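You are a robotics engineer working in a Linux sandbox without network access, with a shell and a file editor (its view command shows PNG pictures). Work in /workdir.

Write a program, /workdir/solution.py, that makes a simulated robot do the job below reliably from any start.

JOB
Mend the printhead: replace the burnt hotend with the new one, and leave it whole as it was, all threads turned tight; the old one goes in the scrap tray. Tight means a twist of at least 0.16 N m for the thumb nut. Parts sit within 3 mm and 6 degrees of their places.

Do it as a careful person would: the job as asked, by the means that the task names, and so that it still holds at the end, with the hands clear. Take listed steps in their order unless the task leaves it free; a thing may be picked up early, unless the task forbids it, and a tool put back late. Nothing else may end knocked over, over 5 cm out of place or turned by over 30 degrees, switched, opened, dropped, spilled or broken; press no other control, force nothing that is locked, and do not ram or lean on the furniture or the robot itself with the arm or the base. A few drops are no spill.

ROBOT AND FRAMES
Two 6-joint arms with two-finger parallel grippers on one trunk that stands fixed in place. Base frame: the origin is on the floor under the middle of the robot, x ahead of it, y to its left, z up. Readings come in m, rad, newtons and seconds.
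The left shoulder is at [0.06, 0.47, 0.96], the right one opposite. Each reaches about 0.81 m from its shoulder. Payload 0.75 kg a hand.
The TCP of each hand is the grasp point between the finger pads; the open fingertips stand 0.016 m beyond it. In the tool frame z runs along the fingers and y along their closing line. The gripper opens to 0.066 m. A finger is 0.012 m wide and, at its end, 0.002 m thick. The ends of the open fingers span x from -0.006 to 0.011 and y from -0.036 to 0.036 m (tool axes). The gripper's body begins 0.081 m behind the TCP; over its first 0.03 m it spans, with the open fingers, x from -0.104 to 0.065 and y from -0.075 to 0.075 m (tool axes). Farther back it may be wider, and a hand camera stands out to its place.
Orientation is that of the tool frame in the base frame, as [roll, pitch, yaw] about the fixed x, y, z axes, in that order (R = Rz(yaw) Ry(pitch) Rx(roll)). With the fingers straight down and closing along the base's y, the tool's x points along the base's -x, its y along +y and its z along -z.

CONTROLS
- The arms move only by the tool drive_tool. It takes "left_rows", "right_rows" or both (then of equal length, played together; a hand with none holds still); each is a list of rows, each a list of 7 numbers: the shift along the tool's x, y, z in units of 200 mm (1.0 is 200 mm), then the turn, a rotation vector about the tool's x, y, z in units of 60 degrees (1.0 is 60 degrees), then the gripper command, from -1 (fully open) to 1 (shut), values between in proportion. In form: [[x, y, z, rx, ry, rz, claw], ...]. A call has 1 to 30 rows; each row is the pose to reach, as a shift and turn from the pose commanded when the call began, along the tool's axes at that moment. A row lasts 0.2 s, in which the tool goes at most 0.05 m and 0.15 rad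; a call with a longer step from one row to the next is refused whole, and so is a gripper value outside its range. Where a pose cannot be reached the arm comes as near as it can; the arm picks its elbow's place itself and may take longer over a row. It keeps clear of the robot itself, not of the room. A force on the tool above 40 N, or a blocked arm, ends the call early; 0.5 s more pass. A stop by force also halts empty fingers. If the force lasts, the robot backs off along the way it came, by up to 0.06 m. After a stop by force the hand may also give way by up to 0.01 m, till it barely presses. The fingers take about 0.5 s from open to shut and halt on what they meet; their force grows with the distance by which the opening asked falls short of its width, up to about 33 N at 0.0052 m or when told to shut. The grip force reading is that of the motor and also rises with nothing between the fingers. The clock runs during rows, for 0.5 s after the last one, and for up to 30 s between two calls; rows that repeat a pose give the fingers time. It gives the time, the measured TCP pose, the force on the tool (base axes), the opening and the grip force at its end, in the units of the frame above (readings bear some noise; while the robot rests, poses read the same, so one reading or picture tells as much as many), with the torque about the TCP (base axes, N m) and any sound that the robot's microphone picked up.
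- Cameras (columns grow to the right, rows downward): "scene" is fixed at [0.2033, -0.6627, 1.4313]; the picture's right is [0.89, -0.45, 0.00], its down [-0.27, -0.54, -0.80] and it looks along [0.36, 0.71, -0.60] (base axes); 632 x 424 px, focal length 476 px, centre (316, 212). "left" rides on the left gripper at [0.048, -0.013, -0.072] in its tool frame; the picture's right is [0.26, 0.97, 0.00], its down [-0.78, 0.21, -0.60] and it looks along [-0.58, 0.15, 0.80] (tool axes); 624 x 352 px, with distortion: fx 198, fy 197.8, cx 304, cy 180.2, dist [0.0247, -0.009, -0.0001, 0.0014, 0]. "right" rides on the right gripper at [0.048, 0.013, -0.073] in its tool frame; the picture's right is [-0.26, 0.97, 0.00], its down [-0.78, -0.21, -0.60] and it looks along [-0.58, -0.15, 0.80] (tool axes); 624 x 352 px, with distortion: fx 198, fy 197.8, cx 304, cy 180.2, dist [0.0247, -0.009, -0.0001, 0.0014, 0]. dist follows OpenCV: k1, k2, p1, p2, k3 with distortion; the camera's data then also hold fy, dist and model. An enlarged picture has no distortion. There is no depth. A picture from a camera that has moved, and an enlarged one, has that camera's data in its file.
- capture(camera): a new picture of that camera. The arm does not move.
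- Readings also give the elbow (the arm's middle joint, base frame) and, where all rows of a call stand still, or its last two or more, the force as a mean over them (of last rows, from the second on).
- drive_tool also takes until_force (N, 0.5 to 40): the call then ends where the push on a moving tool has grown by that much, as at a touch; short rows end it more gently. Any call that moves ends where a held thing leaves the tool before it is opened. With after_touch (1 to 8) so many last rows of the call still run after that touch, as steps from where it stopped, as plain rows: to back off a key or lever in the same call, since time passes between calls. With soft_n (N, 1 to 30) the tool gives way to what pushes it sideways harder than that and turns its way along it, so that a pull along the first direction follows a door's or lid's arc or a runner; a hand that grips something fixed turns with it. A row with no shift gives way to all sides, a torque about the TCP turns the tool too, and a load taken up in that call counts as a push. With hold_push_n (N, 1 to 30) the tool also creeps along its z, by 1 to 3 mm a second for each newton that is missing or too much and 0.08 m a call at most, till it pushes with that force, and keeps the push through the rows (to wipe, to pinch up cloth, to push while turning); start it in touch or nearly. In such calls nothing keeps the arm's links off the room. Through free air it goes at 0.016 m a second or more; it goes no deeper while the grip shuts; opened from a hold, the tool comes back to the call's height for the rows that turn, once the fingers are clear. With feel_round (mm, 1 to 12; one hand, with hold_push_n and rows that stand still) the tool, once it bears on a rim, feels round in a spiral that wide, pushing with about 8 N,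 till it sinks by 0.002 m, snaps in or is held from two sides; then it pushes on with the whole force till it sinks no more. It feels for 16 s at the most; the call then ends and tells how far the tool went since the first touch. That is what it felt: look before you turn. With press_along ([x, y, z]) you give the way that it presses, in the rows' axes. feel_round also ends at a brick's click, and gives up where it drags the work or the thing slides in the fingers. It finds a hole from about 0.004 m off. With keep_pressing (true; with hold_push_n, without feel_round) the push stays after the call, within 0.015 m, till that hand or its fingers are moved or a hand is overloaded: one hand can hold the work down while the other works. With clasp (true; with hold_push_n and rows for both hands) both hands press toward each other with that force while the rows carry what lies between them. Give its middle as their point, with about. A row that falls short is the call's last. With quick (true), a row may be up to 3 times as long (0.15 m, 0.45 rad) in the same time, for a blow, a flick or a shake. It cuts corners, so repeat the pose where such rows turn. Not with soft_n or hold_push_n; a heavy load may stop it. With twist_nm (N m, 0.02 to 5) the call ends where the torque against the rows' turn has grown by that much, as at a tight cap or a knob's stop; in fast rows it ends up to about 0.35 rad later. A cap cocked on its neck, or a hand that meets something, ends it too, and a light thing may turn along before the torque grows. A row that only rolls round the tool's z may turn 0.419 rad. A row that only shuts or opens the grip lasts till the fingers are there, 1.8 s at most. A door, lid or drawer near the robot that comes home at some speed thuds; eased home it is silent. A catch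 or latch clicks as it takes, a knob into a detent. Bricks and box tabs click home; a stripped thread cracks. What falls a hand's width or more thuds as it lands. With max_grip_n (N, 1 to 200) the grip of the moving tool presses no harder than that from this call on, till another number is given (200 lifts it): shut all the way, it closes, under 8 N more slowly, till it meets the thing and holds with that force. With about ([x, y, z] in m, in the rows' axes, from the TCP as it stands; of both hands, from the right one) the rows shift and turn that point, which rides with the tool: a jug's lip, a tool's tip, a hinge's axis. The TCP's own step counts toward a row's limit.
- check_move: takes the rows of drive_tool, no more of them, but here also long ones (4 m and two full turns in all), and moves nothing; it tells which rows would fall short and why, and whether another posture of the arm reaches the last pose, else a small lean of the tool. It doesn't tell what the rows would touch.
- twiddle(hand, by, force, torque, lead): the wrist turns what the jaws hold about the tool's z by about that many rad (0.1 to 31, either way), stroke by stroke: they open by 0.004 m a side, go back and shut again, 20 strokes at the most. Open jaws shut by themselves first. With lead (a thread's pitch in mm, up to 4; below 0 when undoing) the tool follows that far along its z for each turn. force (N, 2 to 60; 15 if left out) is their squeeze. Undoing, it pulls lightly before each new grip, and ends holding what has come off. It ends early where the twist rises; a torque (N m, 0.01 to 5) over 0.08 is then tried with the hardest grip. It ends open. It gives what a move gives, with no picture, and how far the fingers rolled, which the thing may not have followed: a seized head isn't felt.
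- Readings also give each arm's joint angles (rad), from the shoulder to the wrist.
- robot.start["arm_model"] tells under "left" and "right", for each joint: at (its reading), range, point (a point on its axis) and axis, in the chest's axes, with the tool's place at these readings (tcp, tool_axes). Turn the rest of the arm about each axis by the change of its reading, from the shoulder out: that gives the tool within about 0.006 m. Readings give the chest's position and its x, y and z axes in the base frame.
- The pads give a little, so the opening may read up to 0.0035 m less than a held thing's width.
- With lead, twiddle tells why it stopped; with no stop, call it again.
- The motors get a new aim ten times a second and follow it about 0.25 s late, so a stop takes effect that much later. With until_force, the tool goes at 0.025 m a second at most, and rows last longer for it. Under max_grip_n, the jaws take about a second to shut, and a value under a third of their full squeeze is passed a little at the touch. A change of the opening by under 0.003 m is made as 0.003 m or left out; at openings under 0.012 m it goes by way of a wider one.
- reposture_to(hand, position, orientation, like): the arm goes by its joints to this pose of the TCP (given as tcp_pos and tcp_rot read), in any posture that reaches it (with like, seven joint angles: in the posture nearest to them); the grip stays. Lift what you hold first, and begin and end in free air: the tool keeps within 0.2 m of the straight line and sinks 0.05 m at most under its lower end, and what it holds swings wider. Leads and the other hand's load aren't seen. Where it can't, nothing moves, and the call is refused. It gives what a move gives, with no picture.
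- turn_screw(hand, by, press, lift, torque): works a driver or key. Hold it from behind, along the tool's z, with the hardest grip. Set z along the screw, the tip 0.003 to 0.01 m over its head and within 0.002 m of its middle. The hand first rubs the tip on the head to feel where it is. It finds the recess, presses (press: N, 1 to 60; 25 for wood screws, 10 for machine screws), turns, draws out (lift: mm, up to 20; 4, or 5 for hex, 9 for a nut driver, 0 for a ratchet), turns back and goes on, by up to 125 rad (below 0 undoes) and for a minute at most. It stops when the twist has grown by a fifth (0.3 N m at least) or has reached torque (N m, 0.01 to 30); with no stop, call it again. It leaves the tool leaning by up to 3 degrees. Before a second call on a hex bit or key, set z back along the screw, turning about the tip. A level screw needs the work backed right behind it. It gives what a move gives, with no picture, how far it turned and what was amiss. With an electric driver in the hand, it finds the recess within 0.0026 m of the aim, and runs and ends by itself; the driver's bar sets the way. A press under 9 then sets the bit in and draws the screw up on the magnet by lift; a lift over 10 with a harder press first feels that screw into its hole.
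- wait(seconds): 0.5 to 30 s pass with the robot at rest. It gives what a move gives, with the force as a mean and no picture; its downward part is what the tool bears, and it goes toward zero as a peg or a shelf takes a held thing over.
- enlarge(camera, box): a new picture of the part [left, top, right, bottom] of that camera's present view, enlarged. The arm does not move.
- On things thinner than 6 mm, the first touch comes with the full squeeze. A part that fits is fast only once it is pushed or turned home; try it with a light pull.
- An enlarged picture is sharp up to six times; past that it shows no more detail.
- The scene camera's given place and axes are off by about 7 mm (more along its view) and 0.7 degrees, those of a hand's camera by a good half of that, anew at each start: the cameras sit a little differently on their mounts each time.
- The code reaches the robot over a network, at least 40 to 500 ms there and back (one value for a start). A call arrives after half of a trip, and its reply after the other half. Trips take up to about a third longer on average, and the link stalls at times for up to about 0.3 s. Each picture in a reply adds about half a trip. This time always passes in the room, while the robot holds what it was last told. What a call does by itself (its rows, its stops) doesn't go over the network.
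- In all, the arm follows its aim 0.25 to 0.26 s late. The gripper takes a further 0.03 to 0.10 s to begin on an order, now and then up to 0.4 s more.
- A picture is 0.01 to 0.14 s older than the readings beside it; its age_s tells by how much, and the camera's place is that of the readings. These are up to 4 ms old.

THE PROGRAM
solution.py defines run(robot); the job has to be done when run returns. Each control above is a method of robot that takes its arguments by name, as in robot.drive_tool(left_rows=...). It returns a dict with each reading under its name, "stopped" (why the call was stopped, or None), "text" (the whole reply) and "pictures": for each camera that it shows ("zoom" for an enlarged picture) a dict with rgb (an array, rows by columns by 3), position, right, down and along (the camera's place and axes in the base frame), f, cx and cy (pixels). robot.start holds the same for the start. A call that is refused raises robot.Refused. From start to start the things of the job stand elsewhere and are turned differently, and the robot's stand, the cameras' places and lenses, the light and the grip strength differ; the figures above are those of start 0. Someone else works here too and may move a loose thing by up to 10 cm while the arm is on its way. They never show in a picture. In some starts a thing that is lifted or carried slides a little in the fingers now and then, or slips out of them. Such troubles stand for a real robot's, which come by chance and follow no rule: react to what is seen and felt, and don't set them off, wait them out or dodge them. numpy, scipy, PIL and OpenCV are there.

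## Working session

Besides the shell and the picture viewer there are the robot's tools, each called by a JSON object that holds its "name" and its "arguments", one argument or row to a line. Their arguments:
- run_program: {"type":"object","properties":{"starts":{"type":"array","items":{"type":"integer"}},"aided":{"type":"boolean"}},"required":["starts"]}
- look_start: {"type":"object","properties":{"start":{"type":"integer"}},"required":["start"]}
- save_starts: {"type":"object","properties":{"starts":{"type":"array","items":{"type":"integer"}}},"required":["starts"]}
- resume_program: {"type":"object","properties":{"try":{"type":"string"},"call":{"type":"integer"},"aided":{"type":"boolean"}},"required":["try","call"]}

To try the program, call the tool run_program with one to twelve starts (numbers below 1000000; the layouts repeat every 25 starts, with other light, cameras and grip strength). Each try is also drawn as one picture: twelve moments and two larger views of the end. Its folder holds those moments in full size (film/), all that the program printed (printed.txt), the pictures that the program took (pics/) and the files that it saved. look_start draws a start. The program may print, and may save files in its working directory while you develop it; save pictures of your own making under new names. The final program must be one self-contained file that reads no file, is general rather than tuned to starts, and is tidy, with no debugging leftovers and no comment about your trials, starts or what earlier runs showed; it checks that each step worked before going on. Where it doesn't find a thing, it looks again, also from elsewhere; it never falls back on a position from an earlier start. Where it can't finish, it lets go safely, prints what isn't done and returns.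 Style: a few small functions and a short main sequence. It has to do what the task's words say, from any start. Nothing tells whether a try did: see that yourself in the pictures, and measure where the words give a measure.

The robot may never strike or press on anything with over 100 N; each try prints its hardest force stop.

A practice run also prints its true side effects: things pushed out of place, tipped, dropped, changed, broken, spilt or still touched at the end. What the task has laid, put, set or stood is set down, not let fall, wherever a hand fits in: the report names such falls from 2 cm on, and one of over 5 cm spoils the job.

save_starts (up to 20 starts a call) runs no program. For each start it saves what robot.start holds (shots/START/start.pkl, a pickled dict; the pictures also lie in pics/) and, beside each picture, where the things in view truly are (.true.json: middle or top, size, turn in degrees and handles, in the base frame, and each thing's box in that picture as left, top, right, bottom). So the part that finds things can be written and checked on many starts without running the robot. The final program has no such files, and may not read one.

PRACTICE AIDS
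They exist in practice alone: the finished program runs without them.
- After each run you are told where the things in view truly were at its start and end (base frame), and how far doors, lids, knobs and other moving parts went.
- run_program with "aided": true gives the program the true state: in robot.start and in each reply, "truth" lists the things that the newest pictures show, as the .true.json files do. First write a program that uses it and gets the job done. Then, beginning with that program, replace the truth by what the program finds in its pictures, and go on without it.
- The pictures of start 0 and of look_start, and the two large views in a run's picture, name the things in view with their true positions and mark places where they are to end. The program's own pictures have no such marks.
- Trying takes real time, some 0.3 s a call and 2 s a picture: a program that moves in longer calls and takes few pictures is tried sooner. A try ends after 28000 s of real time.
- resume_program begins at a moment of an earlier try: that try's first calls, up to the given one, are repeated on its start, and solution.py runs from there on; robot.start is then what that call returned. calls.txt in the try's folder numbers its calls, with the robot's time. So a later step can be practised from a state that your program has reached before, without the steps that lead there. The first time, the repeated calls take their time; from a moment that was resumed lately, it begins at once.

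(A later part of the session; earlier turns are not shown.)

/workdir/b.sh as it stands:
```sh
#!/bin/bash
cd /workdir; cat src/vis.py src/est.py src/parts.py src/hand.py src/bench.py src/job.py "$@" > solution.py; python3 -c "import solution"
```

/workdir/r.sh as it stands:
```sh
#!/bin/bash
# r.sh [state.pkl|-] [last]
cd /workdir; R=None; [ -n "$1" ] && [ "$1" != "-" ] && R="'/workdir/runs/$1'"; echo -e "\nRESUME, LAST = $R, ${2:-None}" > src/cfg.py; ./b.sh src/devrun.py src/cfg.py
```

```bash
cd /workdir; cat src/hand.py
```

```text
# ---------------------------------------------------------------- moving a hand

class Trouble(Exception):
    """A step did not work."""


class Stopped(Trouble):
    """The controller ended a move early."""


def pointing(azimuth, tilt=0.0):
    """Tool axes with the fingers down, leaning by tilt towards the azimuth in which the camera looks."""
    return rot((0, 0, azimuth)) @ rot((0, -tilt, 0)) @ np.diag([-1.0, 1, -1])


class Hand:
    """One arm with its gripper and camera. Poses are true ones, as far as the belief knows them."""

    PLAY = np.array([3.5, 22, 10, 4, 6, 5]) * 1e-3      # a moving joint trails its aim by this much, rad
    SAG = np.array([0, -15, 4, 0, -3, 0]) * 1e-3
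    WANDER = 2.5e-3                                     # joint error that changes with posture, rad
    LEAST = np.array([-9, -9, 0.33, -9, 0.08, -9])      # keeps elbow and wrist from going straight
    SLACK = np.array([10, 2, 15, 60, 14, 20]) * 1e-2    # a plan keeps this far from the joints' ends
    STIFFNESS = np.array([175, 175, 175, 45, 45, 45])   # N m per rad
    STROKE = 0.066

    def __init__(self, robot, side, belief):
        self.robot, self.side, self.belief = robot, side, belief
        self.chain = Chain(robot.start['arm_model'][side], np.array(robot.start['chest position']))
        self.offset, self.wander, self.mount = [(side, k) for k in ('offset', 'wander', 'mount')]
        camera = robot.start['pictures'][side]
        self.lens = Picture(camera)
        self.q, self.claw, self.held, self.held_at, self.snapped = self.chain.q0, -1.0, None, None, False
        belief.set(self.offset, np.zeros(6), np.diag(np.array([10, 20, 20, 40, 40, 50]) * 1e-3) ** 2)
        belief.set(self.wander, np.zeros(6), np.eye(6) * self.WANDER ** 2)
        self.read(robot.start)
        self.given_mount = inv(self.chain.forward(self.q)[0]) @ self.lens.given
        belief.set(self.mount, self.given_mount, spread(4, 0.4))
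        self.sag, self.play, self.aim = self.SAG.copy(), self.PLAY.copy(), self.q.copy()

    def read(self, reply):
        self.reply = reply
        self.snapped |= 'snap' in reply.get('text', '')
        self.opening = reply[self.side + '_opening']
        self.note(pose(reply[self.side + '_tcp_pos'],
                       Rotation.from_euler('xyz', reply[self.side + '_tcp_rot']).as_matrix()),
                  np.array(reply[self.side + '_joint angles'])[self.chain.index])

    def note(self, reading, near):
        q = self.chain.inverse(reading, near)
        q = near if q is None else q
        travel = np.abs(q - self.q)
        keep = np.exp(-travel / 0.1)
        self.belief.value[self.wander] = self.belief[self.wander] * keep
        self.belief.fade(self.wander, keep, np.diag(self.WANDER ** 2 * (1 - keep ** 2) + 6e-4 ** 2))
        self.belief.loosen(self.offset, np.diag(travel * [1, 1, 1, 1, 1, 0.02]) * 3e-3 ** 2)
        self.q = q

    @property
    def error(self):
        return self.belief[self.offset] + self.belief[self.wander]

    @property
    def tool(self):
        return self.chain.forward(self.q + self.error)[0]

    @property
    def camera(self):
        return self.tool @ self.belief[self.mount]

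    @property
    def grip(self):
        """Pose of the held thing in the tool's frame."""
        return self.belief[self.mount] @ self.held_at

    @property
    def load(self):
        return self.tool @ self.grip

    def joints_for(self, T, slack=0.0):
        """Motor angles, elbow up and within their ranges, that put the tool at T; else None."""
        wrist = apply(T, (0, 0, -0.2)) - self.chain.point[1]
        if norm(wrist) > 0.605:
            return None
        q = np.array([np.arctan2(wrist[1], wrist[0]) * self.chain.axis[0, 2], 0.6, 1.1, 0, 1.2, 0])
        q[5] = rotvec(self.chain.forward(q)[0][:3, :3].T @ T[:3, :3])[2] * self.roll_sense
        q = self.chain.inverse(T, q)
        if q is None:
            return None
        if np.sin(q[4]) < 0:
            q = q * [1, 1, 1, 1, -1, 1] + [0, 0, 0, np.pi, 0, np.pi]
        q = (q - self.error + np.pi) % (2 * np.pi) - np.pi
        low, high = self.chain.limits.T
        return q if np.all((q > np.maximum(low, self.LEAST) + slack) & (q < high - 0.005 - slack)) else None

    def reaches(self, T):
        return self.joints_for(T, self.SLACK) is not None

    @property
    def roll_sense(self):
        return np.sign(self.chain.axis[5] @ self.chain.tool[:3, 2])

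    def send(self, aims, **options):
        """Drive through a list of joint aims, in steps that the controller allows."""
        path, last = [], self.chain.forward(self.aim)[0]
        for a, b in zip([self.aim, *aims], aims):
            T = self.chain.forward(b)[0]
            d = gap(last, T)
            n = int(max(norm(d[:3]) / 0.045, norm(d[3:]) / 0.14)) + 1
            path += [a + (b - a) * k / n for k in range(1, n + 1)]
            last = T
        while path:
            origin, rows = inv(self.chain.forward(self.aim)[0]), []
            for q in path[:30]:
                D = origin @ self.chain.forward(q)[0]
                if rows and (np.abs(q - self.aim).max() > 2.6):
                    break
                rows.append([*map(float, D[:3, 3] / 0.2), *map(float, rotvec(D[:3, :3]) / (60 * DEG)), self.claw])
            self.aim, path = path[len(rows) - 1], path[len(rows):]
            self.drive(rows, **options)

    def drive(self, rows, **options):
        self.read(self.robot.drive_tool(**{self.side + '_rows': rows}, **options))
        stopped = self.reply['stopped'] or ('out of reach' in self.reply['text'] and 'out of reach')
        if stopped:
            self.aim = self.q.copy()
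            raise Stopped(stopped)

    def roll(self, to, step=0.41, **options):
        """Set the fingers, then turn the last joint alone to this angle."""
        turn, arm = (to - self.aim[5]) * self.roll_sense, self.aim[:5]
        self.aim = np.r_[arm, to]
        try:
            self.drive([[0, 0, 0, 0, 0, float(a / (60 * DEG)), self.claw]
                        for a in np.linspace(0, turn, int(abs(turn) / step) + 2)], **options)
        finally:
            self.aim = np.r_[arm, self.aim[5]]

    def follow(self, joints, free=True):
        """Run through motor angles, taking up each joint's play on the way and easing it at the end."""
        at, ways, way = self.q.copy(), [], np.zeros(6)
        for q in joints:
            go = np.abs(q - at) > 3e-4
            way, at = np.where(go, np.sign(q - at), way), np.where(go, q, at)
            ways.append(way)
        aims = [q + self.sag + w * self.play for q, w in zip([self.q, *joints], [ways[0], *ways])]
        start = self.q
        self.send(aims + [aims[-1]] * 2 + [joints[-1] + self.sag])
        if free:
            short = np.clip(joints[-1] - self.q, -0.015, 0.015) * np.abs(way)
            far = np.abs(joints[-1] - start) > 0.05
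            self.sag += short * np.where(far, 0.6, 0.4)
            self.play = np.clip(self.play + short * way * np.where(far, 0.1, 0.3), 0.4 * self.PLAY, 1.6 * self.PLAY)

    def move(self, *targets, pace=0.03, free=True, dodge=lambda T: T):
        """Take the tool along straight lines through the targets, pace metres a row; dodge may bend the way."""
        joints, q0, T0 = [], self.q, self.tool
        for T in targets:
            q1 = self.joints_for(T)
            if q1 is None:
                raise Trouble(f'the {self.side} hand cannot reach {np.round(T[:3, 3], 3)}')
            d = gap(T0, T)
            n = int(max(norm(d[:3]) / pace, norm(d[3:]) / 0.13, abs(q1[5] - q0[5]) / 0.13)) + 1
            for t in np.arange(1, n + 1) / n:
                q = q0 + (q1 - q0) * t + self.error
                on_line = pose(T0[:3, 3] + d[:3] * t, self.chain.forward(q)[0][:3, :3])
                line = self.chain.inverse(dodge(on_line) if norm(d[:2]) > 5 * MM or norm(d[3:]) > 0.1 else on_line, q)
                joints.append((q if line is None else line) - self.error)
            q0, T0 = q1, T
        self.follow(joints, free)

    def trim(self, T, point=(0, 0, TIP), within=0.4 * MM, tries=4, free=True):
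        """Correct small misses of T at a point of the tool; the jerky wrist joints rest if they can."""
        for _ in range(tries):
            q = self.joints_for(T)
            if q is None:
                return
            step = q - self.q
            step[3:] *= np.abs(step[3:]) > 0.008
            miss = apply(T, point) - apply(self.tool, point)
            if norm(miss * [1, 1, 0.5]) < within and not step[3:].any():
                return
            F, J = self.chain.forward(self.q + self.error)
            J = (lever(F[:3, :3] @ point) @ J)[:3]
            step[:3] = np.linalg.solve(J[:, :3], miss - J[:, 3:] @ step[3:])
            self.follow([self.q + step], free)

    def press(self, force):
        """Bear straight down with about this force, then ease off."""
        load = -force * self.chain.forward(self.q)[1][2] / self.STIFFNESS
        self.send([self.q + self.sag + load * share for share in (0.3, 0.6, 0.8, 1, 1, 1, 1, 0.4, 0, 0)])

    def feel_in(self):
        """Feel round under a light push till the held thing sinks into its hole."""
        with contextlib.suppress(Stopped):
            self.drive([[0, 0, 0, 0, 0, 0, self.claw]] * 3, hold_push_n=6, feel_round=3)

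    def spread_to(self, width):
        """The fingers go to this opening with the next move."""
        self.claw, self.held = float(1 - 2 * min(width, self.STROKE) / self.STROKE), None

    def open(self, width=STROKE):
        self.spread_to(width)
        self.send([self.aim] * 2)

    def shut(self, force=30):
        self.claw = 1.0
        self.send([self.aim] * 2, max_grip_n=force)

    def hold(self, thing, grasp):
        """Note that the thing is now between the fingers; grasp is the tool's pose in its frame."""
        self.held, self.held_at = thing, inv(grasp @ self.belief[self.mount])

    def grips(self, thing):
        return (thing.width - 5) * MM < self.opening < self.STROKE - 4 * MM

    def shape(self, T, opening=None):
        """The hand's solids with the tool at T."""
        return [(PALM, T)] + [(model, T @ A) for model, A in self.fingers(opening)]

    def rise(self, dz, pace=0.015):
        self.move(raised(self.tool, dz), pace=pace, free=False)

    def vantage(self, point, distance, turn=0.0):
        """A tool pose from which the camera has a free view of the point."""
        way = np.subtract(point, self.chain.point[0])
        for tilt in np.arange(0, 60, 10) * DEG:
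            R = pointing(np.arctan2(way[1], way[0]) + turn, tilt)
            T = pose(point - R @ (self.given_mount[:3, 3] + np.array([-0.2, 0, 0.98]) * distance), R)
            if self.reaches(T):
                return T
        return None

    # ------------------------------------------------------------ its camera

    def photo(self, points=None, margin=12):
        """A picture enlarged round these points of the room, or the whole view."""
        size = self.lens.size
        low, high = np.zeros(2), size
        if points is not None:
            px = np.clip(self.lens.project(apply(inv(self.camera), points)), 0, size)
            low, high = px.min(0) - margin, px.max(0) + margin
        span = size * np.clip(((high - low) / size).max(), 0.22, 1)
        corner = np.clip((low + high - span) / 2, 0, size - span)
        box = [int(v) for v in np.r_[corner, corner + span]]
        picture = Picture(self.robot.enlarge(camera=self.side, box=box)['pictures']['zoom'])
        self.note(picture.given @ inv(self.given_mount), self.q)
        return picture

    def fingers(self, opening=None):
        return [(model, pose((0, side * (opening or self.opening) / 2, 0))) for side, model in FINGERS.items()]

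    def on_plane(self, picture, px, z):
        """Where the rays through these pixels meet the height z."""
        C = self.camera
        rays = picture.ray(px) @ C[:3, :3].T
        return C[:3, 3] + rays * (z - C[2, 3]) / np.minimum(rays[..., 2:], -0.05)

    def in_front(self, load=True):
        """The fingers, and what they hold, as things that hide others from the camera."""
        parts = self.fingers() + ([(self.held.model, self.grip)] if self.held and load else [])
        return [(model, inv(self.belief[self.mount]) @ A, 0.8 * MM) for model, A in parts]

    def effects(self, T, key=None):
        """How the belief's entries shift pose T in the camera's frame; without key, T rides on the tool."""
        F, J = self.chain.forward(self.q + self.error)
        C = self.camera
        to_camera = both(C[:3, :3].T)
        effects = {self.mount: -to_camera @ lever(T[:3, 3] - C[:3, 3]) @ both(F[:3, :3])}
        if key is not None:
            arm = -to_camera @ lever(T[:3, 3] - F[:3, 3]) @ J
            effects.update({key: to_camera, self.offset: arm, self.wander: arm})
        return effects

    def calibrate(self):
        """Find where the camera sits on the hand, from the outline of the fingertips."""
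        picture = self.photo(apply(self.tool, [(8, 40, 16), (8, -40, 16), (-10, 0, -10)] * np.array(MM)), 22)
        effects, prior = self.effects(self.tool), inv(self.belief[self.mount])
        T, cov, match = picture.locate(self.fingers(), prior, self.belief.link(effects)[1], sure=0.97)
        if match > 0.8:
            self.belief.learn(effects, gap(prior, T), cov)
        return match > 0.8

    def check_load(self):
        """Measure how the held thing sits in the fingers."""
        if not self.grips(self.held):
            raise Trouble(f'the {self.held.name} has slipped out')
        model = self.held.model
        picture = self.photo(apply(self.load, model.corners), 18)
        R = both(self.belief[self.mount][:3, :3].T)
        for shift, turn in [((1.5, 0.4, 1), (0.7, 2, 0.7)), ((5, 1, 4), (2, 10, 2)), ((5, 3, 4), (10, 12, 12))]:
            cov = R @ spread(np.array(shift), np.array(turn)) @ R.T
            T, _, match = picture.locate([(model, pose())], self.held_at, cov, self.in_front(load=False))
            if match > 0.75:
                self.held_at = T
                return True
        return False
```

```bash
cd /workdir; cat src/bench.py
```

```text
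# ---------------------------------------------------------------- what stands on the bench

class Mat:
    """The outline of the blue mat, as far as pictures have shown it."""

    def __init__(self):
        self.rim = np.zeros((0, 2), np.float32)

    def add(self, hand, picture, others):
        blue = max(picture.patches(COLOURS['blue'], others), key=len, default=[])
        if len(blue) > 1500:
            points = hand.on_plane(picture, blue, MAT_TOP)[:, :2]
            points = points[norm(points - hand.camera[:2, 3]) < 0.3] / MM
            if len(points) > 1500:
                self.rim = cv2.convexHull(np.vstack([self.rim, points]).astype(np.float32))[:, 0]

    def depth(self, p):
        """How far inside the mat a place is; below 0 if outside."""
        return cv2.pointPolygonTest(self.rim, (p[0] / MM, p[1] / MM), True) * MM if len(self.rim) else -1

    def level(self, p):
        return MAT_TOP if self.depth(p) > 0 else BENCH


class Bench:
    """The things of the job, and how the hands' cameras find and follow them."""

    LIMITS = np.array([(0.39, -0.55), (0.76, 0.62)])
    LOOKOUTS = {'left': [(0.53, 0.36), (0.44, 0.4), (0.5, 0.55), (0.55, 0.08), (0.44, 0.1)],
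                'right': [(0.6, -0.3), (0.5, -0.02), (0.44, -0.25)]}
    GOOD = 0.75                                         # share of a thing's edges that a picture has to show

    def __init__(self, robot):
        self.belief, self.mat = Belief(), Mat()
        self.left, self.right = Hand(robot, 'left', self.belief), Hand(robot, 'right', self.belief)
        self.stand = Thing('stand', STAND, 'red', (53, 0, 56))
        self.tray = Thing('scrap tray', TRAY, 'red', (0, 0, 18), 2)
        self.nuts = [Thing('thumb nut', NUT, 'warm', (0, 0, 9), 0, (*at, 75), 24, (0, 0, 4), 85, 180) for at in STUDS]
        self.guard = Thing('fan guard', GUARD, 'warm', (0, 0, 7), 4, (0, 0, 67), 54, (0, 0, 2), 85, 100)
        self.fan = Thing('fan', FAN, 'dull', (0, 0, 10), 4, (0, 0, 52), 50, (0, 0, 5), 85, 100)
        self.clamp = Thing('clamp plate', CLAMP, 'warm', (0, 0, 7), 4, (0, 0, 44), 54, (0, 0, 2), 85, 100)
        self.duct = Thing('air duct', DUCT, 'teal', (0, 0, 22), 2, (-39, 0, 20), 52, (0, 0, 20), 27, 180)
        self.old, self.new = (Thing(name, HOTEND, 'dull', (-6, 0, 16), 1, (0, 0, 20), 24, (3.5, 0, 18), 32, 45)
                              for name in ('burnt hotend', 'new hotend'))
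        self.covers = [*self.nuts, self.guard, self.fan, self.clamp, self.duct]
        for part in [*self.covers, self.old]:
            part.on_stand = part.home
        self.things = [self.stand, self.tray, *self.covers, self.old, self.new]

    def carrier(self, thing):
        return thing if thing.on_stand is None else self.stand

    def where(self, thing):
        return self.belief[thing] if thing.on_stand is None else self.belief[self.stand] @ thing.on_stand

    def group(self, thing):
        riders = [t for t in self.things if thing is self.stand and t.on_stand is not None]
        return [(thing.model, pose())] + [(t.model, t.on_stand) for t in riders]

    def standing(self, *but):
        """Models and poses of what is known to stand on the bench."""
        return [(t.model, self.where(t)) for t in self.things
                if self.carrier(t).known and t not in but and self.carrier(t) not in but]

    def hiding(self, hand, *but):
        """What may hide a thing from this hand's camera."""
        others = self.standing(*but)
        if self.stand in but and any(self.astray(t) for t in self.things):
            others.append((HEAP, self.belief[self.stand]))
        return hand.in_front() + [(model, inv(hand.camera) @ T, 0.8 * MM) for model, T in others]

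    def astray(self, part):
        """Whether a part was lost sight of over the stand."""
        lost = part.seat and not part.known and part.on_stand is None and part not in (self.left.held, self.right.held)
        return lost and part in self.belief.value and norm((self.belief[part] - self.belief[self.stand])[:2, 3]) < 0.08

    def note(self, thing, T, shift, turn, level=True):
        """Enter a thing as lying at about this pose; if it lies level, its height and tilt are sure."""
        sure = np.array([shift, shift, 0.15]), np.array([0.05, 0.05, turn])
        self.belief.set(thing, T, spread(*sure) if level else spread(shift, turn))
        thing.known, thing.on_stand = True, None

    def lose(self, thing, T):
        """Enter a thing as no longer known; it was last at about T."""
        self.note(thing, T, 30, 10)
        thing.known = False

    def nudged(self, thing, shift=0.7, turn=0.5):
        self.belief.loosen(self.carrier(thing), spread(np.array([shift, shift, 0]), np.array([0, 0, turn])))

    # ------------------------------------------------------------ looking

    def match(self, hand, picture, thing, start=None):
        """Fit the thing to the picture and, if it fits, learn from that."""
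        T = self.belief[thing]
        effects, prior = hand.effects(T, thing), inv(hand.camera) @ T
        view = self.group(thing), prior, self.belief.link(effects)[1], self.hiding(hand, thing)
        T, cov, match = picture.locate(*view, start=start)
        if match > self.GOOD:
            self.belief.learn(effects, gap(prior, T), cov)
        return match > self.GOOD

    def look(self, hand, thing):
        """Refine a thing's pose from a close picture, and give that. If the thing is not there, it is lost."""
        thing = self.carrier(thing)
        picture = hand.photo(np.vstack([apply(self.belief[thing] @ A, m.corners) for m, A in self.group(thing)]))
        for shift in (3, 8, 0):
            if self.match(hand, picture, thing):
                return picture
            self.nudged(thing, shift, shift)
        thing.known = False
        raise Trouble(f'the {thing.name} is not where it was')

    def inspect(self, hand, picture, part, near, cov):
        """A part's pose on the stand, sought about the given one; None if it is not there."""
        stand = inv(hand.camera) @ self.belief[self.stand]
        R = both(stand[:3, :3])
        T, _, match = picture.locate([(part.model, pose())], stand @ near, R @ cov @ R.T, self.hiding(hand, part))
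        return inv(stand) @ T if match > self.GOOD else None

    def best_of(self, hand, picture, thing, guesses, cov):
        """The best match to the picture, and its pose, from rough guesses of a thing's pose in the room."""
        to_camera, group, others = inv(hand.camera), self.group(thing), self.hiding(hand, thing)
        R = both(to_camera[:3, :3])
        cov = R @ cov @ R.T
        hits = [(*hit, to_camera @ T) for T in guesses for hit in picture.search(group, to_camera @ T, cov, others, 2400, 2)]
        best = 0, None
        for _, hit, guess in sorted(hits, key=lambda h: -h[0])[:8]:
            T, _, match = picture.fit(group, hit, guess, cov, others)
            whole = np.all(np.abs(picture.project(apply(T, thing.model.corners)) / picture.size - 0.5) < 0.52)
            if whole and match > best[0] and len(picture.showing(group, T, others)[0]) > len(picture.showing(group, T, ())[0]) / 2:
                best = match, hand.camera @ T
        return best

    def tumbles(self, hand, picture, thing, spot):
        """Poses, tilted any way, in which the thing would look like the patch of its colour at this spot."""
        seen = apply(inv(hand.camera), spot)
        patches = [px for px in picture.patches(COLOURS[thing.colour], self.hiding(hand, thing)) if len(px) > 300]
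        if not patches:
            return []
        px = min(patches, key=lambda px: norm(px.mean(0) - picture.project(seen)))
        spin = 180 / thing.turns if thing.turns else 0
        angles = np.random.default_rng(0).uniform((-180, 0, -spin), (180, thing.tumble, spin), (3000, 3))
        turns = Rotation.from_euler('ZYZ', angles, degrees=True)
        places, misfit = picture.likenesses(thing.model, px, hand.camera[:3, :3].T @ turns.as_matrix(), seen[2])
        places = apply(hand.camera, places)
        foot = places[:, 2] + (turns.as_matrix()[:, 2] @ thing.model.corners.T).min(1) - self.mat.level(spot)
        picks = []
        for k in np.argsort(misfit + np.maximum(np.abs(foot - 5 * MM) - 15 * MM, 0))[:600]:
            if len(picks) < 16 and all((turns[k] * turns[j].inv()).magnitude() > 20 * DEG for j in picks):
                picks.append(k)
        return [pose(places[k], turns[k].as_matrix()) for k in picks]

    def recognise(self, hand, thing, spot):
        """Try whether the patch of colour at this spot belongs to the thing, standing or tumbled."""
        reach = 1.2 * thing.radius + norm(thing.patch[:2]) * MM
        picture = hand.photo(spot + reach * np.vstack([np.eye(3), -np.eye(3)]) * (1, 1, 0.5))
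        last = self.belief.value.get(thing, pose())
        half = 180 / thing.turns if thing.turns else 1
        guesses = [planar(*spot, yaw_of(last) + a) @ pose(-np.array(thing.patch) * MM) for a in np.arange(-half, half, 15) * DEG]
        cov = spread(np.array([5, 5, 6]), np.array([2.5, 2.5, 8 if thing.turns else 0.1]))
        match, T = self.best_of(hand, picture, thing, guesses, cov)
        if thing.tumble and thing in self.belief.value and match < 0.95:
            tumbled = self.best_of(hand, picture, thing, self.tumbles(hand, picture, thing, spot), spread(np.array([3, 3, 6]), 6))
            if tumbled[0] > match + 0.03:
                match, T = tumbled[0], thing.alike(tumbled[1], last)
        if match < 0.8:
            return False
        level = not thing.tumble or T[2, 2] > np.cos(5 * DEG) and T[2, 3] < MAT_TOP + 12 * MM
        self.note(thing, planar(*T[:2, 3], self.mat.level(T[:2, 3]), yaw_of(T)) if level else T, 30, 10, level)
        thing.known = self.match(hand, picture, thing, inv(hand.camera) @ T)
        return thing.known

    def survey(self, hand, thing):
        """Spots on the bench that have the thing's colour and could be it."""
        picture, others, spots = hand.photo(), self.hiding(hand, thing), []
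        self.mat.add(hand, picture, others)
        for px in picture.patches(COLOURS[thing.colour], others):
            spot = hand.on_plane(picture, px.mean(0), BENCH + thing.patch[2] * MM)
            spot = hand.on_plane(picture, px.mean(0), self.mat.level(spot) + thing.patch[2] * MM)
            size = np.sqrt(len(px)) * apply(inv(hand.camera), spot)[2] / picture.f[0]
            inside = np.all((spot[:2] > self.LIMITS[0] - 0.02) & (spot[:2] < self.LIMITS[1]))
            if inside and 0.01 < size < 3 * thing.radius:
                spots.append(spot)
        return spots

    def find(self, hand, thing, first=0):
        """Search for a thing, first where it was last, then all over this hand's part of the bench."""
        places = [self.belief[thing][:2, 3]] if thing in self.belief.value else []
        places += self.LOOKOUTS[hand.side][first:] + self.LOOKOUTS[hand.side][:first]
        for turn in (0, 0.8, -0.8):
            for place in places:
                T = hand.vantage(np.r_[place, BENCH], 0.32, turn)
                if T is not None:
                    self.travel(hand, T)
                    for spot in sorted(self.survey(hand, thing), key=lambda p: norm(p[:2] - places[0]))[:4]:
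                        if self.recognise(hand, thing, spot):
                            return
        raise Trouble(f'the {thing.name} is nowhere to be seen')

    # ------------------------------------------------------------ free ways and places

    def travel(self, hand, T):
        """Go to T, or to a safe height over it, clear of what stands in the way. A load is lifted first."""
        things = np.vstack([np.zeros((1, 3))] + [apply(A, model.points[::5]) for model, A in self.standing()])
        solids = hand.shape(pose()) + ([(hand.held.model, hand.grip)] if hand.held else [])
        own = np.vstack([apply(A, model.points[::8]) for model, A in solids])

        def dodge(A):
            X = apply(A, own)
            tops = things[:, 2] - 2 * np.maximum(0, cdist(X[:, :2], things[:, :2]) - 0.015)
            return raised(A, max(0, (np.maximum(tops.max(1), MAT_TOP) + 10 * MM - X[:, 2]).max()))

        start = hand.tool
        way = [moved(start, gap(start, T) * t) for t in np.linspace(0, 1, 9 if hand.held else 1)]
        up = raised(start, max(dodge(A)[2, 3] for A in way) - start[2, 3])
        lift = up[2, 3] > start[2, 3] + 2 * MM and hand.joints_for(up) is not None
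        hand.move(*[up][:int(lift)], dodge(T), pace=0.02 if hand.held else 0.035, dodge=dodge)

    def fits(self, hand, tool, thing, margin, *but):
        """Whether the hand, opened for the thing, can stand at this pose."""
        shape = hand.shape(tool, span(thing))
        palm, *tips = (apply(T, model.corners)[:, 2].min() for model, T in shape)
        return (palm > MAT_TOP + 6 * MM and min(tips) > self.mat.level(tool[:2, 3]) - 2.5 * MM
                and hand.reaches(tool) and hand.reaches(raised(tool, 0.04))
                and not touching(shape, self.standing(self.carrier(thing), *but), margin))

    def free_places(self, thing, near, attitudes):
        """Level, free places for the thing near the left arm, the nearest first."""
        low, high = self.LIMITS + np.array([[1], [-1]]) * (thing.radius + 0.03)
        grid = np.mgrid[low[0]:high[0]:0.01, low[1]:high[1]:0.01].reshape(2, -1).T
        for p in grid[np.argsort(norm(grid - near))]:
            if norm(p - self.left.chain.point[0][:2]) < 0.61 and abs(self.mat.depth(p)) > thing.radius + 0.012:
                for R in attitudes:
                    T = pose((*p, self.mat.level(p) - (thing.model.corners @ R[2]).min()), R)
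                    if not touching([(thing.model, T)], self.standing(thing), 22 * MM):
                        yield T
```

```bash
cd /workdir; cat src/job.py; cat src/devrun.py 2>/dev/null || cat devrun.py
```

```text
# ---------------------------------------------------------------- taking and setting down

def span(thing):
    return Hand.STROKE if thing.turns else 2 * thing.width * MM


def grasp(thing, azimuth=np.pi, tilt=0.0):
    """Tool pose, in the thing's frame, for a grip. Across its length, a hotend is taken corner to corner."""
    across = thing.model is HOTEND and abs(np.sin(azimuth)) > 0.7
    hold = np.array((-8.5, 0, 16) if across else thing.hold, float)
    hold += (6 * np.sin(tilt) * np.cos(azimuth), 6 * np.sin(tilt) * np.sin(azimuth), 4 - 4 * np.cos(tilt))
    return pose(hold * MM, pointing(azimuth, tilt)) @ pose((-PAD if thing.turns or tilt else 0, 0, -TIP))


def sides(thing):
    """Azimuths, in degrees, from which the thing can be gripped."""
    return (180, 0, 64, 116, 244, 296) if thing.model is HOTEND else range(180, 540, 360 // (thing.turns or 12))


def grasps(thing, T):
    """The grips that the thing allows at pose T, the most upright and square first."""
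    options = itertools.product(range(0, max(thing.tumble, 55) + 1, 5), (0, 4, -4, 8, -8, 12, -12), sides(thing))
    grips = [(grasp(thing, (side + skew) * DEG, tilt * DEG), abs(skew) + 20 * (side % 30 > 0) + tilt / 100)
             for tilt, skew, side in options]
    leans = [np.arccos(np.clip(-T[2, :3] @ grip[:3, 2], -1, 1)) / DEG for grip, _ in grips]
    return [grips[k][0] for k in sorted(range(len(grips)), key=lambda k: leans[k] + grips[k][1]) if leans[k] < 57]


def clearance(thing, T, grip):
    """How far the fingertips reach below the top of the thing at pose T."""
    return apply(T, thing.model.corners)[:, 2].max() - apply(T @ grip, (PAD, 0, TIP))[2]


def reach_round(bench, hand, thing, grip):
    """Bring the open fingers down on both sides of the thing."""
    hand.spread_to(span(thing))
    clear = clearance(thing, bench.where(thing), grip)
    bench.travel(hand, raised(bench.where(thing) @ grip, clear + 20 * MM))
    bench.look(hand, thing)
    hand.move(raised(bench.where(thing) @ grip, clear + 4 * MM), pace=0.012)
    bench.look(hand, thing)
    hand.trim(raised(bench.where(thing) @ grip, clear + 4 * MM), within=1.5 * MM)
    hand.move(bench.where(thing) @ grip, pace=0.008)
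    hand.trim(bench.where(thing) @ grip, within=0.7 * MM)


def pull(hand, lift):
    """Raise the hand by lift, pulling harder if what it holds sits fast."""
    start = hand.tool
    for more in (0, 10, 20, 30):
        hand.move(raised(start, lift + more * MM), pace=0.008, free=False)
        if hand.tool[2, 3] > start[2, 3] + lift - 6 * MM:
            return
    raise Trouble(f'the {hand.held.name} does not come off')


def pick_up(bench, hand, thing, grip):
    """Take the thing and lift it clear of the bench, or of the guides on the stand."""
    reach_round(bench, hand, thing, grip)
    if thing.on_stand is not None and thing in bench.nuts and lift_of(thing) < THREAD + 3 * MM:
        undo(bench, hand, thing)
    hand.shut()
    if not hand.grips(thing):
        raise Trouble(f'the fingers did not close on the {thing.name}')
    T, carrier = bench.where(thing), bench.carrier(thing)
    free = BENCH + thing.rise * MM - T[2, 3] if carrier is bench.stand else 0
    hand.hold(thing, grip)
    bench.lose(thing, T)
    pull(hand, max(free, 0) + 10 * MM)
    if carrier is bench.stand:
        bench.nudged(carrier)
        bench.look(hand, carrier)
    hand.check_load()


def set_down(bench, hand, T):
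    """Stand the held thing at pose T and let go."""
    thing = hand.held
    bench.travel(hand, raised(T, 8 * MM) @ inv(hand.grip))
    hand.check_load()
    hand.move(raised(T, -1.5 * MM) @ inv(hand.grip), pace=0.005, free=False)
    bench.note(thing, pose((*hand.load[:2, 3], T[2, 3]), T[:3, :3]), 1.5, 2)
    clear = clearance(thing, T, inv(hand.grip))
    hand.open(hand.opening + 14 * MM)
    hand.rise(clear + 20 * MM)
    bench.look(hand, thing)


def first_place(bench, hand, thing, grip, places):
    """The first of the places that the hand can serve with this grip, or None."""
    return next((T for T in places if bench.fits(hand, T @ grip, thing, 10 * MM, bench.tray)), None)


def ferry(bench, hand, thing, places):
    """Move the thing to one of the places, with any grip that allows it. False if none does."""
    if hand.held is not thing:
        T = bench.where(thing)
        grip = next((grip for grip in grasps(thing, T) if bench.fits(hand, T @ grip, thing, 3 * MM)
                     and first_place(bench, hand, thing, grip, places) is not None), None)
        if grip is None:
            return False
        pick_up(bench, hand, thing, grip)
    T = first_place(bench, hand, thing, inv(hand.grip), places)
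    set_down(bench, hand, below(bench, hand) if T is None else T)
    return T is not None


def below(bench, hand):
    """The nearest free place for the held thing as it hangs."""
    near, R = hand.load[:2, 3], hand.load[:3, :3]
    under = pose((*near, bench.mat.level(near) - (hand.held.model.corners @ R[2]).min()), R)
    places = itertools.islice(bench.free_places(hand.held, near, [R]), 200)
    T = first_place(bench, hand, hand.held, inv(hand.grip), places)
    return under if T is None else T


def parking(bench, thing, near, attitudes, clear=0.0, grip=None):
    """Free places, this far clear of the handover, at which the left hand can take the thing again."""
    grip = grasp(thing) if grip is None else grip
    places = (T for T in bench.free_places(thing, near, attitudes)
              if norm(T[:2, 3] - HANDOVER) > clear and bench.fits(bench.left, T @ grip, thing, 14 * MM))
    return list(itertools.islice(places, 20 * len(attitudes)))


def beside_stand(bench, thing):
    stand, shoulder = bench.belief[bench.stand], bench.left.chain.point[0]
    return parking(bench, thing, (0.88 * stand[:3, 3] + 0.12 * shoulder)[:2], [rot((0, 0, yaw_of(stand)))], 0.15)


def between_hands(bench, thing):
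    """Places that both hands reach, with the thing pointing along the right arm."""
    way = HANDOVER - bench.right.chain.point[0][:2]
    return parking(bench, thing, HANDOVER, [rot((0, 0, np.arctan2(way[1], way[0]) + a)) for a in (np.pi, 0)])


def set_right(bench, thing):
    """Stand the thing upright within the left hand's reach, or a quarter turn nearer to that. False if it can't be."""
    T = bench.where(thing)
    side = min(np.multiply(sides(thing), DEG), key=lambda a: T[2, :2] @ (np.cos(a), np.sin(a)))
    for tilt in np.arange(0, np.arccos(min(T[2, 2], 1)) + 45 * DEG, 90 * DEG):
        attitudes = ANY_WAY @ rot(tilt * np.array([-np.sin(side), np.cos(side), 0]))
        grip = grasp(thing, side, tilt - 40 * DEG) if tilt else None
        if ferry(bench, bench.left, thing, parking(bench, thing, T[:2, 3], attitudes, grip=grip)):
            return True
    return False


def make_way(bench, hand):
    """Take a hand back to its own side of the bench."""
    bench.travel(hand, hand.vantage(np.r_[Bench.LOOKOUTS[hand.side][0], BENCH], 0.32))


def trace(bench, hand, thing):
    """See to it that it is known where a thing is."""
    if hand is bench.left and not bench.stand.known:
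        bench.find(hand, bench.stand)
    if hand.held is thing or bench.carrier(thing).known:
        return
    if bench.astray(thing):
        bench.travel(hand, hand.vantage(apply(bench.belief[bench.stand], thing.home[:3, 3]), 0.17))
        thing.on_stand = bench.inspect(hand, bench.look(hand, bench.stand), thing, thing.home, spread(np.array([1, 1, 4]), 3))
        if thing.on_stand is not None:
            return
    bench.find(hand, thing, first=int(thing.model is HOTEND))


def bring_near(bench, thing):
    """Get a thing to where the left hand can take it from above."""
    left, right = bench.left, bench.right
    for _ in range(6):
        if right.held is not thing:
            trace(bench, left, thing)
            T = bench.where(thing)
            if left.held is not thing and T[2, 2] > 0.8 and bench.fits(left, T @ grasp(thing), thing, 3 * MM):
                return
            if set_right(bench, thing):
                continue
            make_way(bench, left)
            bench.find(right, thing, first=1)
        ferry(bench, right, thing, parking(bench, thing, HANDOVER, ANY_WAY))
        make_way(bench, right)
        bench.find(left, thing)
    raise Trouble(f'the left hand cannot get hold of the {thing.name}')


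# ---------------------------------------------------------------- the thumb nuts

def lift_of(part):
    """How far a part on the stand is above its seat."""
    return part.on_stand[2, 3] - part.home[2, 3]


def regrip(bench, hand, nut, roll):
    """Open the fingers, swing the wrist to this angle and centre it on the nut."""
    hand.spread_to(34 * MM)
    hand.roll(roll)
    azimuth = yaw_of(inv(bench.where(nut)) @ hand.tool) + np.pi
    hand.trim(bench.where(nut) @ grasp(nut, azimuth), within=1 * MM, tries=2)


def stroke(bench, hand, nut, way, **options):
    """One swing of the wrist on the nut: way 1 undoes it, -1 does it up."""
    regrip(bench, hand, nut, -way * SWING)
    hand.claw = 1.0
    hand.roll(way * SWING, **options)
    if not hand.grips(nut):
        raise Trouble('the fingers lost the thumb nut')
    nut.on_stand = raised(nut.home, np.clip(lift_of(nut) + way * PITCH * SWING / np.pi, 0, THREAD))


def undo(bench, hand, nut):
    """Turn the nut till a light pull lifts it."""
    for count in range(16):
        stroke(bench, hand, nut, 1, max_grip_n=15 if count else 30)
        if lift_of(nut) > THREAD - 0.2 * MM:
            start = hand.tool
            hand.rise(5 * MM)
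            if hand.tool[2, 3] - start[2, 3] > 2.5 * MM:
                nut.on_stand = raised(nut.on_stand, hand.tool[2, 3] - start[2, 3])
                return
            hand.move(start, free=False)
    raise Trouble('the thumb nut does not come off')


def wring(bench, hand, nut):
    """Turn on in small steps with the hardest grip; True once the twist shows the nut to be tight."""
    regrip(bench, hand, nut, 0.5)
    bench.nudged(bench.stand)
    bench.look(hand, bench.stand)
    regrip(bench, hand, nut, 0.4)
    hand.shut(200)
    tight = 0
    for _ in range(12):
        hand.roll(hand.aim[5] - 0.05)
        tight += abs(hand.reply[hand.side + '_wrist_torque'][2]) > TWIST
        if tight == 2:
            return hand.grips(nut)
    return False


def do_up(bench, hand, nut):
    """Run the nut down its stud and tighten it."""
    reach_round(bench, hand, nut, grasp(nut))
    for _ in range(14):
        try:
            stroke(bench, hand, nut, -1, max_grip_n=15, twist_nm=0.08)
        except Stopped:
            if wring(bench, hand, nut):
                return
    raise Trouble('the thumb nut does not get tight')


# ---------------------------------------------------------------- putting parts on

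def sight(bench, hand):
    """Measure the held part and the stand; gives the part's pose on the stand."""
    hand.check_load()
    bench.look(hand, bench.stand)
    return inv(bench.belief[bench.stand]) @ hand.load


def enter(bench, hand, part, above):
    """Bring the held part's foot into its guides, feeling for them if it catches."""
    entry = (part.rise - part.seat[2]) * MM
    bench.travel(hand, above(entry + 8 * MM))
    for _ in range(4):
        if sight(bench, hand)[2, 3] > (part.rise + 14) * MM:
            hand.move(above(entry + 6 * MM), pace=0.01)
            sight(bench, hand)
        hand.trim(above(entry + 2 * MM), hand.grip[:3, 3], within=0.35 * MM)
        hand.move(above(entry - 5 * MM), pace=0.002, free=False)
        if hand.tool[2, 3] > above(entry - 3 * MM)[2, 3]:
            hand.feel_in()
        bench.nudged(bench.stand)
        if sight(bench, hand)[2, 3] < (part.rise - 2.5) * MM:
            return
        hand.rise(8 * MM)
    raise Trouble(f'the {part.name} does not go on')


def seat(bench, hand, part):
    """Put the held part in its place on the stand."""
    def above(dz):
        return bench.belief[bench.stand] @ pose((0, 0, dz)) @ part.home @ inv(hand.grip)

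    rest = THREAD if part in bench.nuts else 0
    hand.snapped = False
    enter(bench, hand, part, above)
    part.on_stand = raised(part.home, rest)
    with contextlib.suppress(Stopped):
        hand.move(above(rest - 2 * MM), pace=0.005, free=False)
        for force in (12, 17, 22, 27):
            if part is bench.duct and not hand.snapped:
                hand.press(force)
    bench.nudged(bench.stand)
    verify(bench, hand, part, rest)
    if part is bench.duct and not hand.snapped:
        part.on_stand = raised(part.home, 3 * MM)
        raise Trouble('the air duct has not snapped in')


def verify(bench, hand, part, lift):
    """Let go, draw the hand up and see that the part sits in its place, this high over its seat."""
    hand.open(span(part))
    bench.travel(hand, raised(bench.where(part) @ grasp(part), 40 * MM))
    picture, guess = bench.look(hand, bench.stand), part.on_stand
    bench.lose(part, bench.where(part))
    part.on_stand = bench.inspect(hand, picture, part, guess, spread(np.array([0.4, 0.4, 2]), 1.5))
    if not sits(part, lift):
        raise Trouble(f'the {part.name} does not sit in its place')
    part.on_stand = raised(part.home, lift)


def sits(part, lift):
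    if part.on_stand is None:
        return False
    d = gap(part.home, part.on_stand)
    return norm(d[:2]) < 2 * MM and d[2] < lift + 2.2 * MM and norm(d[3:6 if part.turns else 5]) < 4 * DEG


# ---------------------------------------------------------------- the steps

def get_ready(bench):
    """Learn how the cameras sit, and find the stand and the scrap tray."""
    for hand, thing in [(bench.right, bench.tray), (bench.left, bench.stand)]:
        for place in [(0.56, np.sign(hand.chain.point[0][1]) * 0.52), *Bench.LOOKOUTS[hand.side]]:
            bench.travel(hand, hand.vantage(np.r_[place, BENCH], 0.28))
            if hand.calibrate():
                break
        bench.find(hand, thing)
        for turn in (-0.8, 1.2):
            T = hand.vantage(apply(bench.belief[thing], (0, 0, 0.04)), 0.22, turn)
            if T is not None:
                bench.travel(hand, T)
                bench.look(hand, thing)
        make_way(bench, hand)
    bench.find(bench.left, bench.new, first=3)


def take_off(bench, part):
    """Take a part off the stand and leave it on the bench."""
    hand = bench.left
    trace(bench, hand, part)
    if part.on_stand is not None:
        pick_up(bench, hand, part, grasp(part))
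    if hand.held:
        ferry(bench, hand, part, between_hands(bench, part) if part is bench.old else beside_stand(bench, part))


def scrap(bench, old):
    """The right hand lays the burnt hotend in the tray."""
    hand = bench.right
    make_way(bench, bench.left)
    bench.find(hand, bench.tray)
    if not hand.held:
        bench.find(hand, old, first=1)
    if hand.held or not in_tray(bench, old):
        places = [bench.belief[bench.tray] @ pose((0, 0, 4 * MM), R) @ pose((7 * MM, 0, 0)) for R in ANY_WAY]
        ferry(bench, hand, old, places)
        bench.look(hand, bench.tray)
    if not in_tray(bench, old):
        raise Trouble('the burnt hotend is not in the tray')
    make_way(bench, hand)


def in_tray(bench, thing):
    return np.all(np.abs(apply(inv(bench.belief[bench.tray]) @ bench.where(thing), (-7 * MM, 0, 0))[:2]) < 35 * MM)


def put_on(bench, part):
    hand = bench.left
    trace(bench, hand, part)
    if sits(part, THREAD if part in bench.nuts else 0):
        return
    if not hand.held:
        if part.on_stand is None:
            bring_near(bench, part)
        pick_up(bench, hand, part, grasp(part))
    seat(bench, hand, part)


def tighten(bench, nut):
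    put_on(bench, nut)
    do_up(bench, bench.left, nut)
    nut.on_stand = nut.home
    verify(bench, bench.left, nut, 0)


def recover(bench, hand):
    """After trouble: note what the fingers have lost, and draw an empty hand up."""
    if hand.held and not hand.grips(hand.held):
        bench.lose(hand.held, hand.load)
        hand.held = None
    if not hand.held and hand.opening > 10 * MM:
        hand.open(hand.opening + 12 * MM)
    if not (hand.held and bench.stand.known) and hand.tool[2, 3] < BENCH + 0.13:
        hand.rise(BENCH + 0.14 - hand.tool[2, 3])
    if not hand.held:
        hand.open()


def attempt(bench, step, *args):
    """Do a step, beginning it afresh after trouble."""
    for left in range(5, -1, -1):
        try:
            return step(bench, *args)
        except Trouble as trouble:
            for hand in (bench.left, bench.right):
                with contextlib.suppress(Trouble):
                    recover(bench, hand)
            if not left:
                raise
            print(f'Trying again: {trouble}.')


def plan(bench):
    return ([(get_ready,)]
            + [(take_off, part) for part in [*bench.covers, bench.old]] + [(scrap, bench.old)]
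            + [(put_on, part) for part in [bench.new, bench.duct, bench.clamp, bench.fan, bench.guard]]
            + [(tighten, nut) for nut in bench.nuts])


import os, pickle, sys, time, traceback
np.set_printoptions(precision=2, suppress=True, linewidth=200)
FITS = []
import builtins
def print(*a, **k):
    with open('log.txt', 'a') as f: builtins.print(*a, file=f)


class Spy:
    def __init__(s, robot, n=0):
        s.r, s.n, s.start, s.Refused, s.truth, s.log = robot, n, robot.start, robot.Refused, robot.start.get('truth'), []

    time = 0

    def __getattr__(s, name):
        if name.startswith('__'): raise AttributeError(name)
        def call(**k):
            s.n += 1
            r = getattr(s.r, name)(**k)
            s.truth = r.get('truth') or s.truth; s.time = r.get('time') or s.time
            for p in r.get('pictures', {}).values(): p['call'] = s.n
            s.log.append((s.n, name, k, {a: b for a, b in r.items() if a != 'pictures'}))
            if name != 'enlarge': s.last = r
            odd = [l for l in r['text'].split('\n') if not l.startswith(('time', 'left_', 'right_', 'chest', 'left joints', 'right joints', 'pictures', 'truth'))]
            odd = [l for l in odd if not l.startswith('stops so far')]
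            if name != 'enlarge' and odd: print('  #', s.n, odd)
            return r
        return call


_pi = Picture.__init__
def _init(self, data):
    _pi(self, data); self.call = data.get('call', 0); self.data = {k: v for k, v in data.items() if k != 'rgb'}
Picture.__init__ = _init
NAMES = {id(v): k for k, v in list(globals().items()) if isinstance(v, Model)}
NAMES.update({id(v): f'F{k}' for k, v in FINGERS.items()})
_loc = Picture.locate
def _locate(self, group, prior, cov, others=(), **k):
    T, c, m = _loc(self, group, prior, cov, others, **k)
    FITS.append(dict(call=self.call, data=self.data, group=[(NAMES[id(a)], A) for a, A in group], prior=prior, cov=cov, T=T, post=c, match=m,
                     others=[(NAMES[id(a)], A, g) for a, A, g in others]))
    return T, c, m
Picture.locate = _locate


def dump(spy):
    pickle.dump(FITS, open('fits.pkl', 'wb')); pickle.dump(spy.log, open('log.pkl', 'wb'))


class Pk(pickle.Pickler):
    def persistent_id(s, o):
        if isinstance(o, Model): return NAMES[id(o)]
        if isinstance(o, Spy): return 'spy'
        if isinstance(o, type) and o.__module__ == __name__: return o.__name__
        return None


def checkpoint(state, spy, tag):
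    with open(f'state_{tag}.pkl', 'wb') as f: Pk(f).dump((spy.n, state))
    print(f'== checkpoint {tag} call {spy.n} time {spy.time} cpu {time.process_time():.0f}', time.strftime('%T'))


def restore(path, spy):
    class Up(pickle.Unpickler):
        def persistent_load(s, k):
            return spy if k == 'spy' else FINGERS[int(k[1:])] if k in ('F1', 'F-1') else globals()[k]
    spy.n, state = Up(open(path, 'rb')).load()
    return state


def err(hand, T):
    d = gap(T, hand.tool)
    return np.r_[d[:3] * 1000, d[3:] / DEG]


def run(robot):
    spy = Spy(robot)
    try: main(spy)
    except Exception as e:
        print(traceback.format_exc()); builtins.print('CRASH', spy.n, repr(e))
    finally: dump(spy)


def truth(robot, name):
    return [t for t in robot.truth or [] if name.split()[-1] in t['name'] and (name.split()[-1] not in ('fan', 'hotend') or t['name'].endswith(name))]


def report(robot, bench, thing):
    T = bench.where(thing)
    c = apply(T, (0.01 * (thing is bench.stand), 0, thing.height / 2))
    ts = sorted(truth(robot, thing.name), key=lambda t: norm(np.array(t.get('centre', t.get('top'))) - c))
    print('   ', thing.name, 'at', c * 1000, round(yaw_of(T) / DEG, 1), '| true', *[(t.get('centre', t.get('top')), t['yaw'], t.get('tilt')) for t in ts[:1]])


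_match = Bench.match
def _m(self, hand, picture, thing, start=None):
    ok = _match(self, hand, picture, thing, start); f = FITS[-1]
    d = gap(f['prior'], f['T']); R = hand.camera[:3, :3]
    print(f"  match {hand.robot.n} {thing.name} {f['match']:.2f}", R @ d[:3] * 1000, R @ d[3:] / DEG, f'f={picture.f[0]:.0f}')
    return ok
Bench.match = _m
_cl = Hand.check_load
def _c(self):
    g = self.grip; ok = _cl(self); d = gap(g, self.grip)
    print(f"  load {self.robot.n} {self.held.name} {FITS[-1]['match']:.2f}", d[:3] * 1000, d[3:] / DEG, 'open', self.opening)
    return ok
Hand.check_load = _c
_sv = Bench.survey
def _s(self, hand, thing):
    spots = _sv(self, hand, thing); print('  survey', hand.robot.n, thing.name, [(p * 1000).round() for p in spots]); return spots
Bench.survey = _s
SHOTS = []


def shoot(hand, points, tag):
    pic = hand.photo(points)
    SHOTS.append(dict(tag=tag, call=pic.call, data=pic.data, camera=hand.camera, tool=hand.tool, opening=hand.opening, mount=hand.belief[hand.mount], truth=hand.robot.truth))
    pickle.dump(SHOTS, open('shots.pkl', 'wb'))
    return pic


def refresh(bench, robot):
    for t, f in zip(bench.things, Bench(Dummy(robot)).things):
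        for k in ('model', 'colour', 'patch', 'turns', 'seat', 'width', 'hold', 'rise', 'tumble'): setattr(t, k, getattr(f, k))


class Dummy:
    def __init__(s, robot): s.start = pickle.load(open('/workdir/shots/0/start.pkl', 'rb'))


def traced(name):
    f = globals()[name]
    def g(bench, hand, *a, **k):
        print(f'> {name} call {hand.robot.n} t={hand.robot.time}', hand.side, *[x.name for x in a if isinstance(x, Thing)])
        r = f(bench, hand, *a, **k)
        if name == 'sight': print('    on stand', gap(hand.held.home, r) * [1e3, 1e3, 1e3, 1 / DEG, 1 / DEG, 1 / DEG], 'F', hand.reply[hand.side + '_wrist_force'])
        if name == 'wring': print('    wring', r, [(l[3]['left_wrist_torque'][2]) for l in hand.robot.log[-13:] if l[1] == 'drive_tool'])
        return r
    globals()[name] = g
for _n in ('pick_up', 'set_down', 'sight', 'wring', 'do_up', 'undo', 'seat', 'recover'): traced(_n)
_in = Bench.inspect
def _i(self, hand, picture, part, near, cov):
    r = _in(self, hand, picture, part, near, cov)
    print(f"  inspect {hand.robot.n} {part.name} {FITS[-1]['match']:.2f}", None if r is None else gap(part.home, r) * [1e3, 1e3, 1e3, 1 / DEG, 1 / DEG, 1 / DEG]); return r
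Bench.inspect = _i
_rc = Bench.recognise
def _r(self, hand, thing, spot):
    r = _rc(self, hand, thing, spot); print('  recognise', hand.robot.n, thing.name, (spot * 1000).round(), r, r and round(np.arccos(min(1, self.belief[thing][2, 2])) / DEG), [(t.get('centre'), t.get('tilt')) for t in truth(hand.robot, thing.name)]); return r
Bench.recognise = _r


def main(robot):
    if RESUME:
        bench, first = restore(RESUME, robot); refresh(bench, robot)
    else:
        bench, first = Bench(robot), 0
    for k, (step, *args) in list(enumerate(plan(bench)))[first:LAST]:
        print(f'=== {k} {step.__name__}', *[a.name for a in args])
        attempt(bench, step, *args)
        for a in args: report(robot, bench, a)
        checkpoint((bench, k + 1), robot, k + 1)
    make_way(bench, bench.left)
    builtins.print('DONE', robot.n, robot.time)


_fo = Hand.follow
def _f(self, joints, free=True):
    q0, sag, play = self.q.copy(), self.sag.copy(), self.play.copy()
    _fo(self, joints, free)
    d = gap(self.chain.forward(joints[-1])[0] @ pose((0, 0, TIP)), self.chain.forward(self.q)[0] @ pose((0, 0, TIP)))
    with open('moves.txt', 'a') as f:
        builtins.print(self.robot.n, self.side[0], len(joints), int(free), 'go', np.round((joints[-1] - q0) * 1e3).astype(int), 'short', np.round((joints[-1] - self.q) * 1e3).astype(int),
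                       'mm', (d[:3] * 1e3).round(1), 'sag', np.round(sag * 1e3).astype(int), 'play', np.round(play * 1e3).astype(int), file=f)
Hand.follow = _f
```

```bash
cd /workdir; cp -r src src_v4; ./r.sh -
```

```text
(no output)
```

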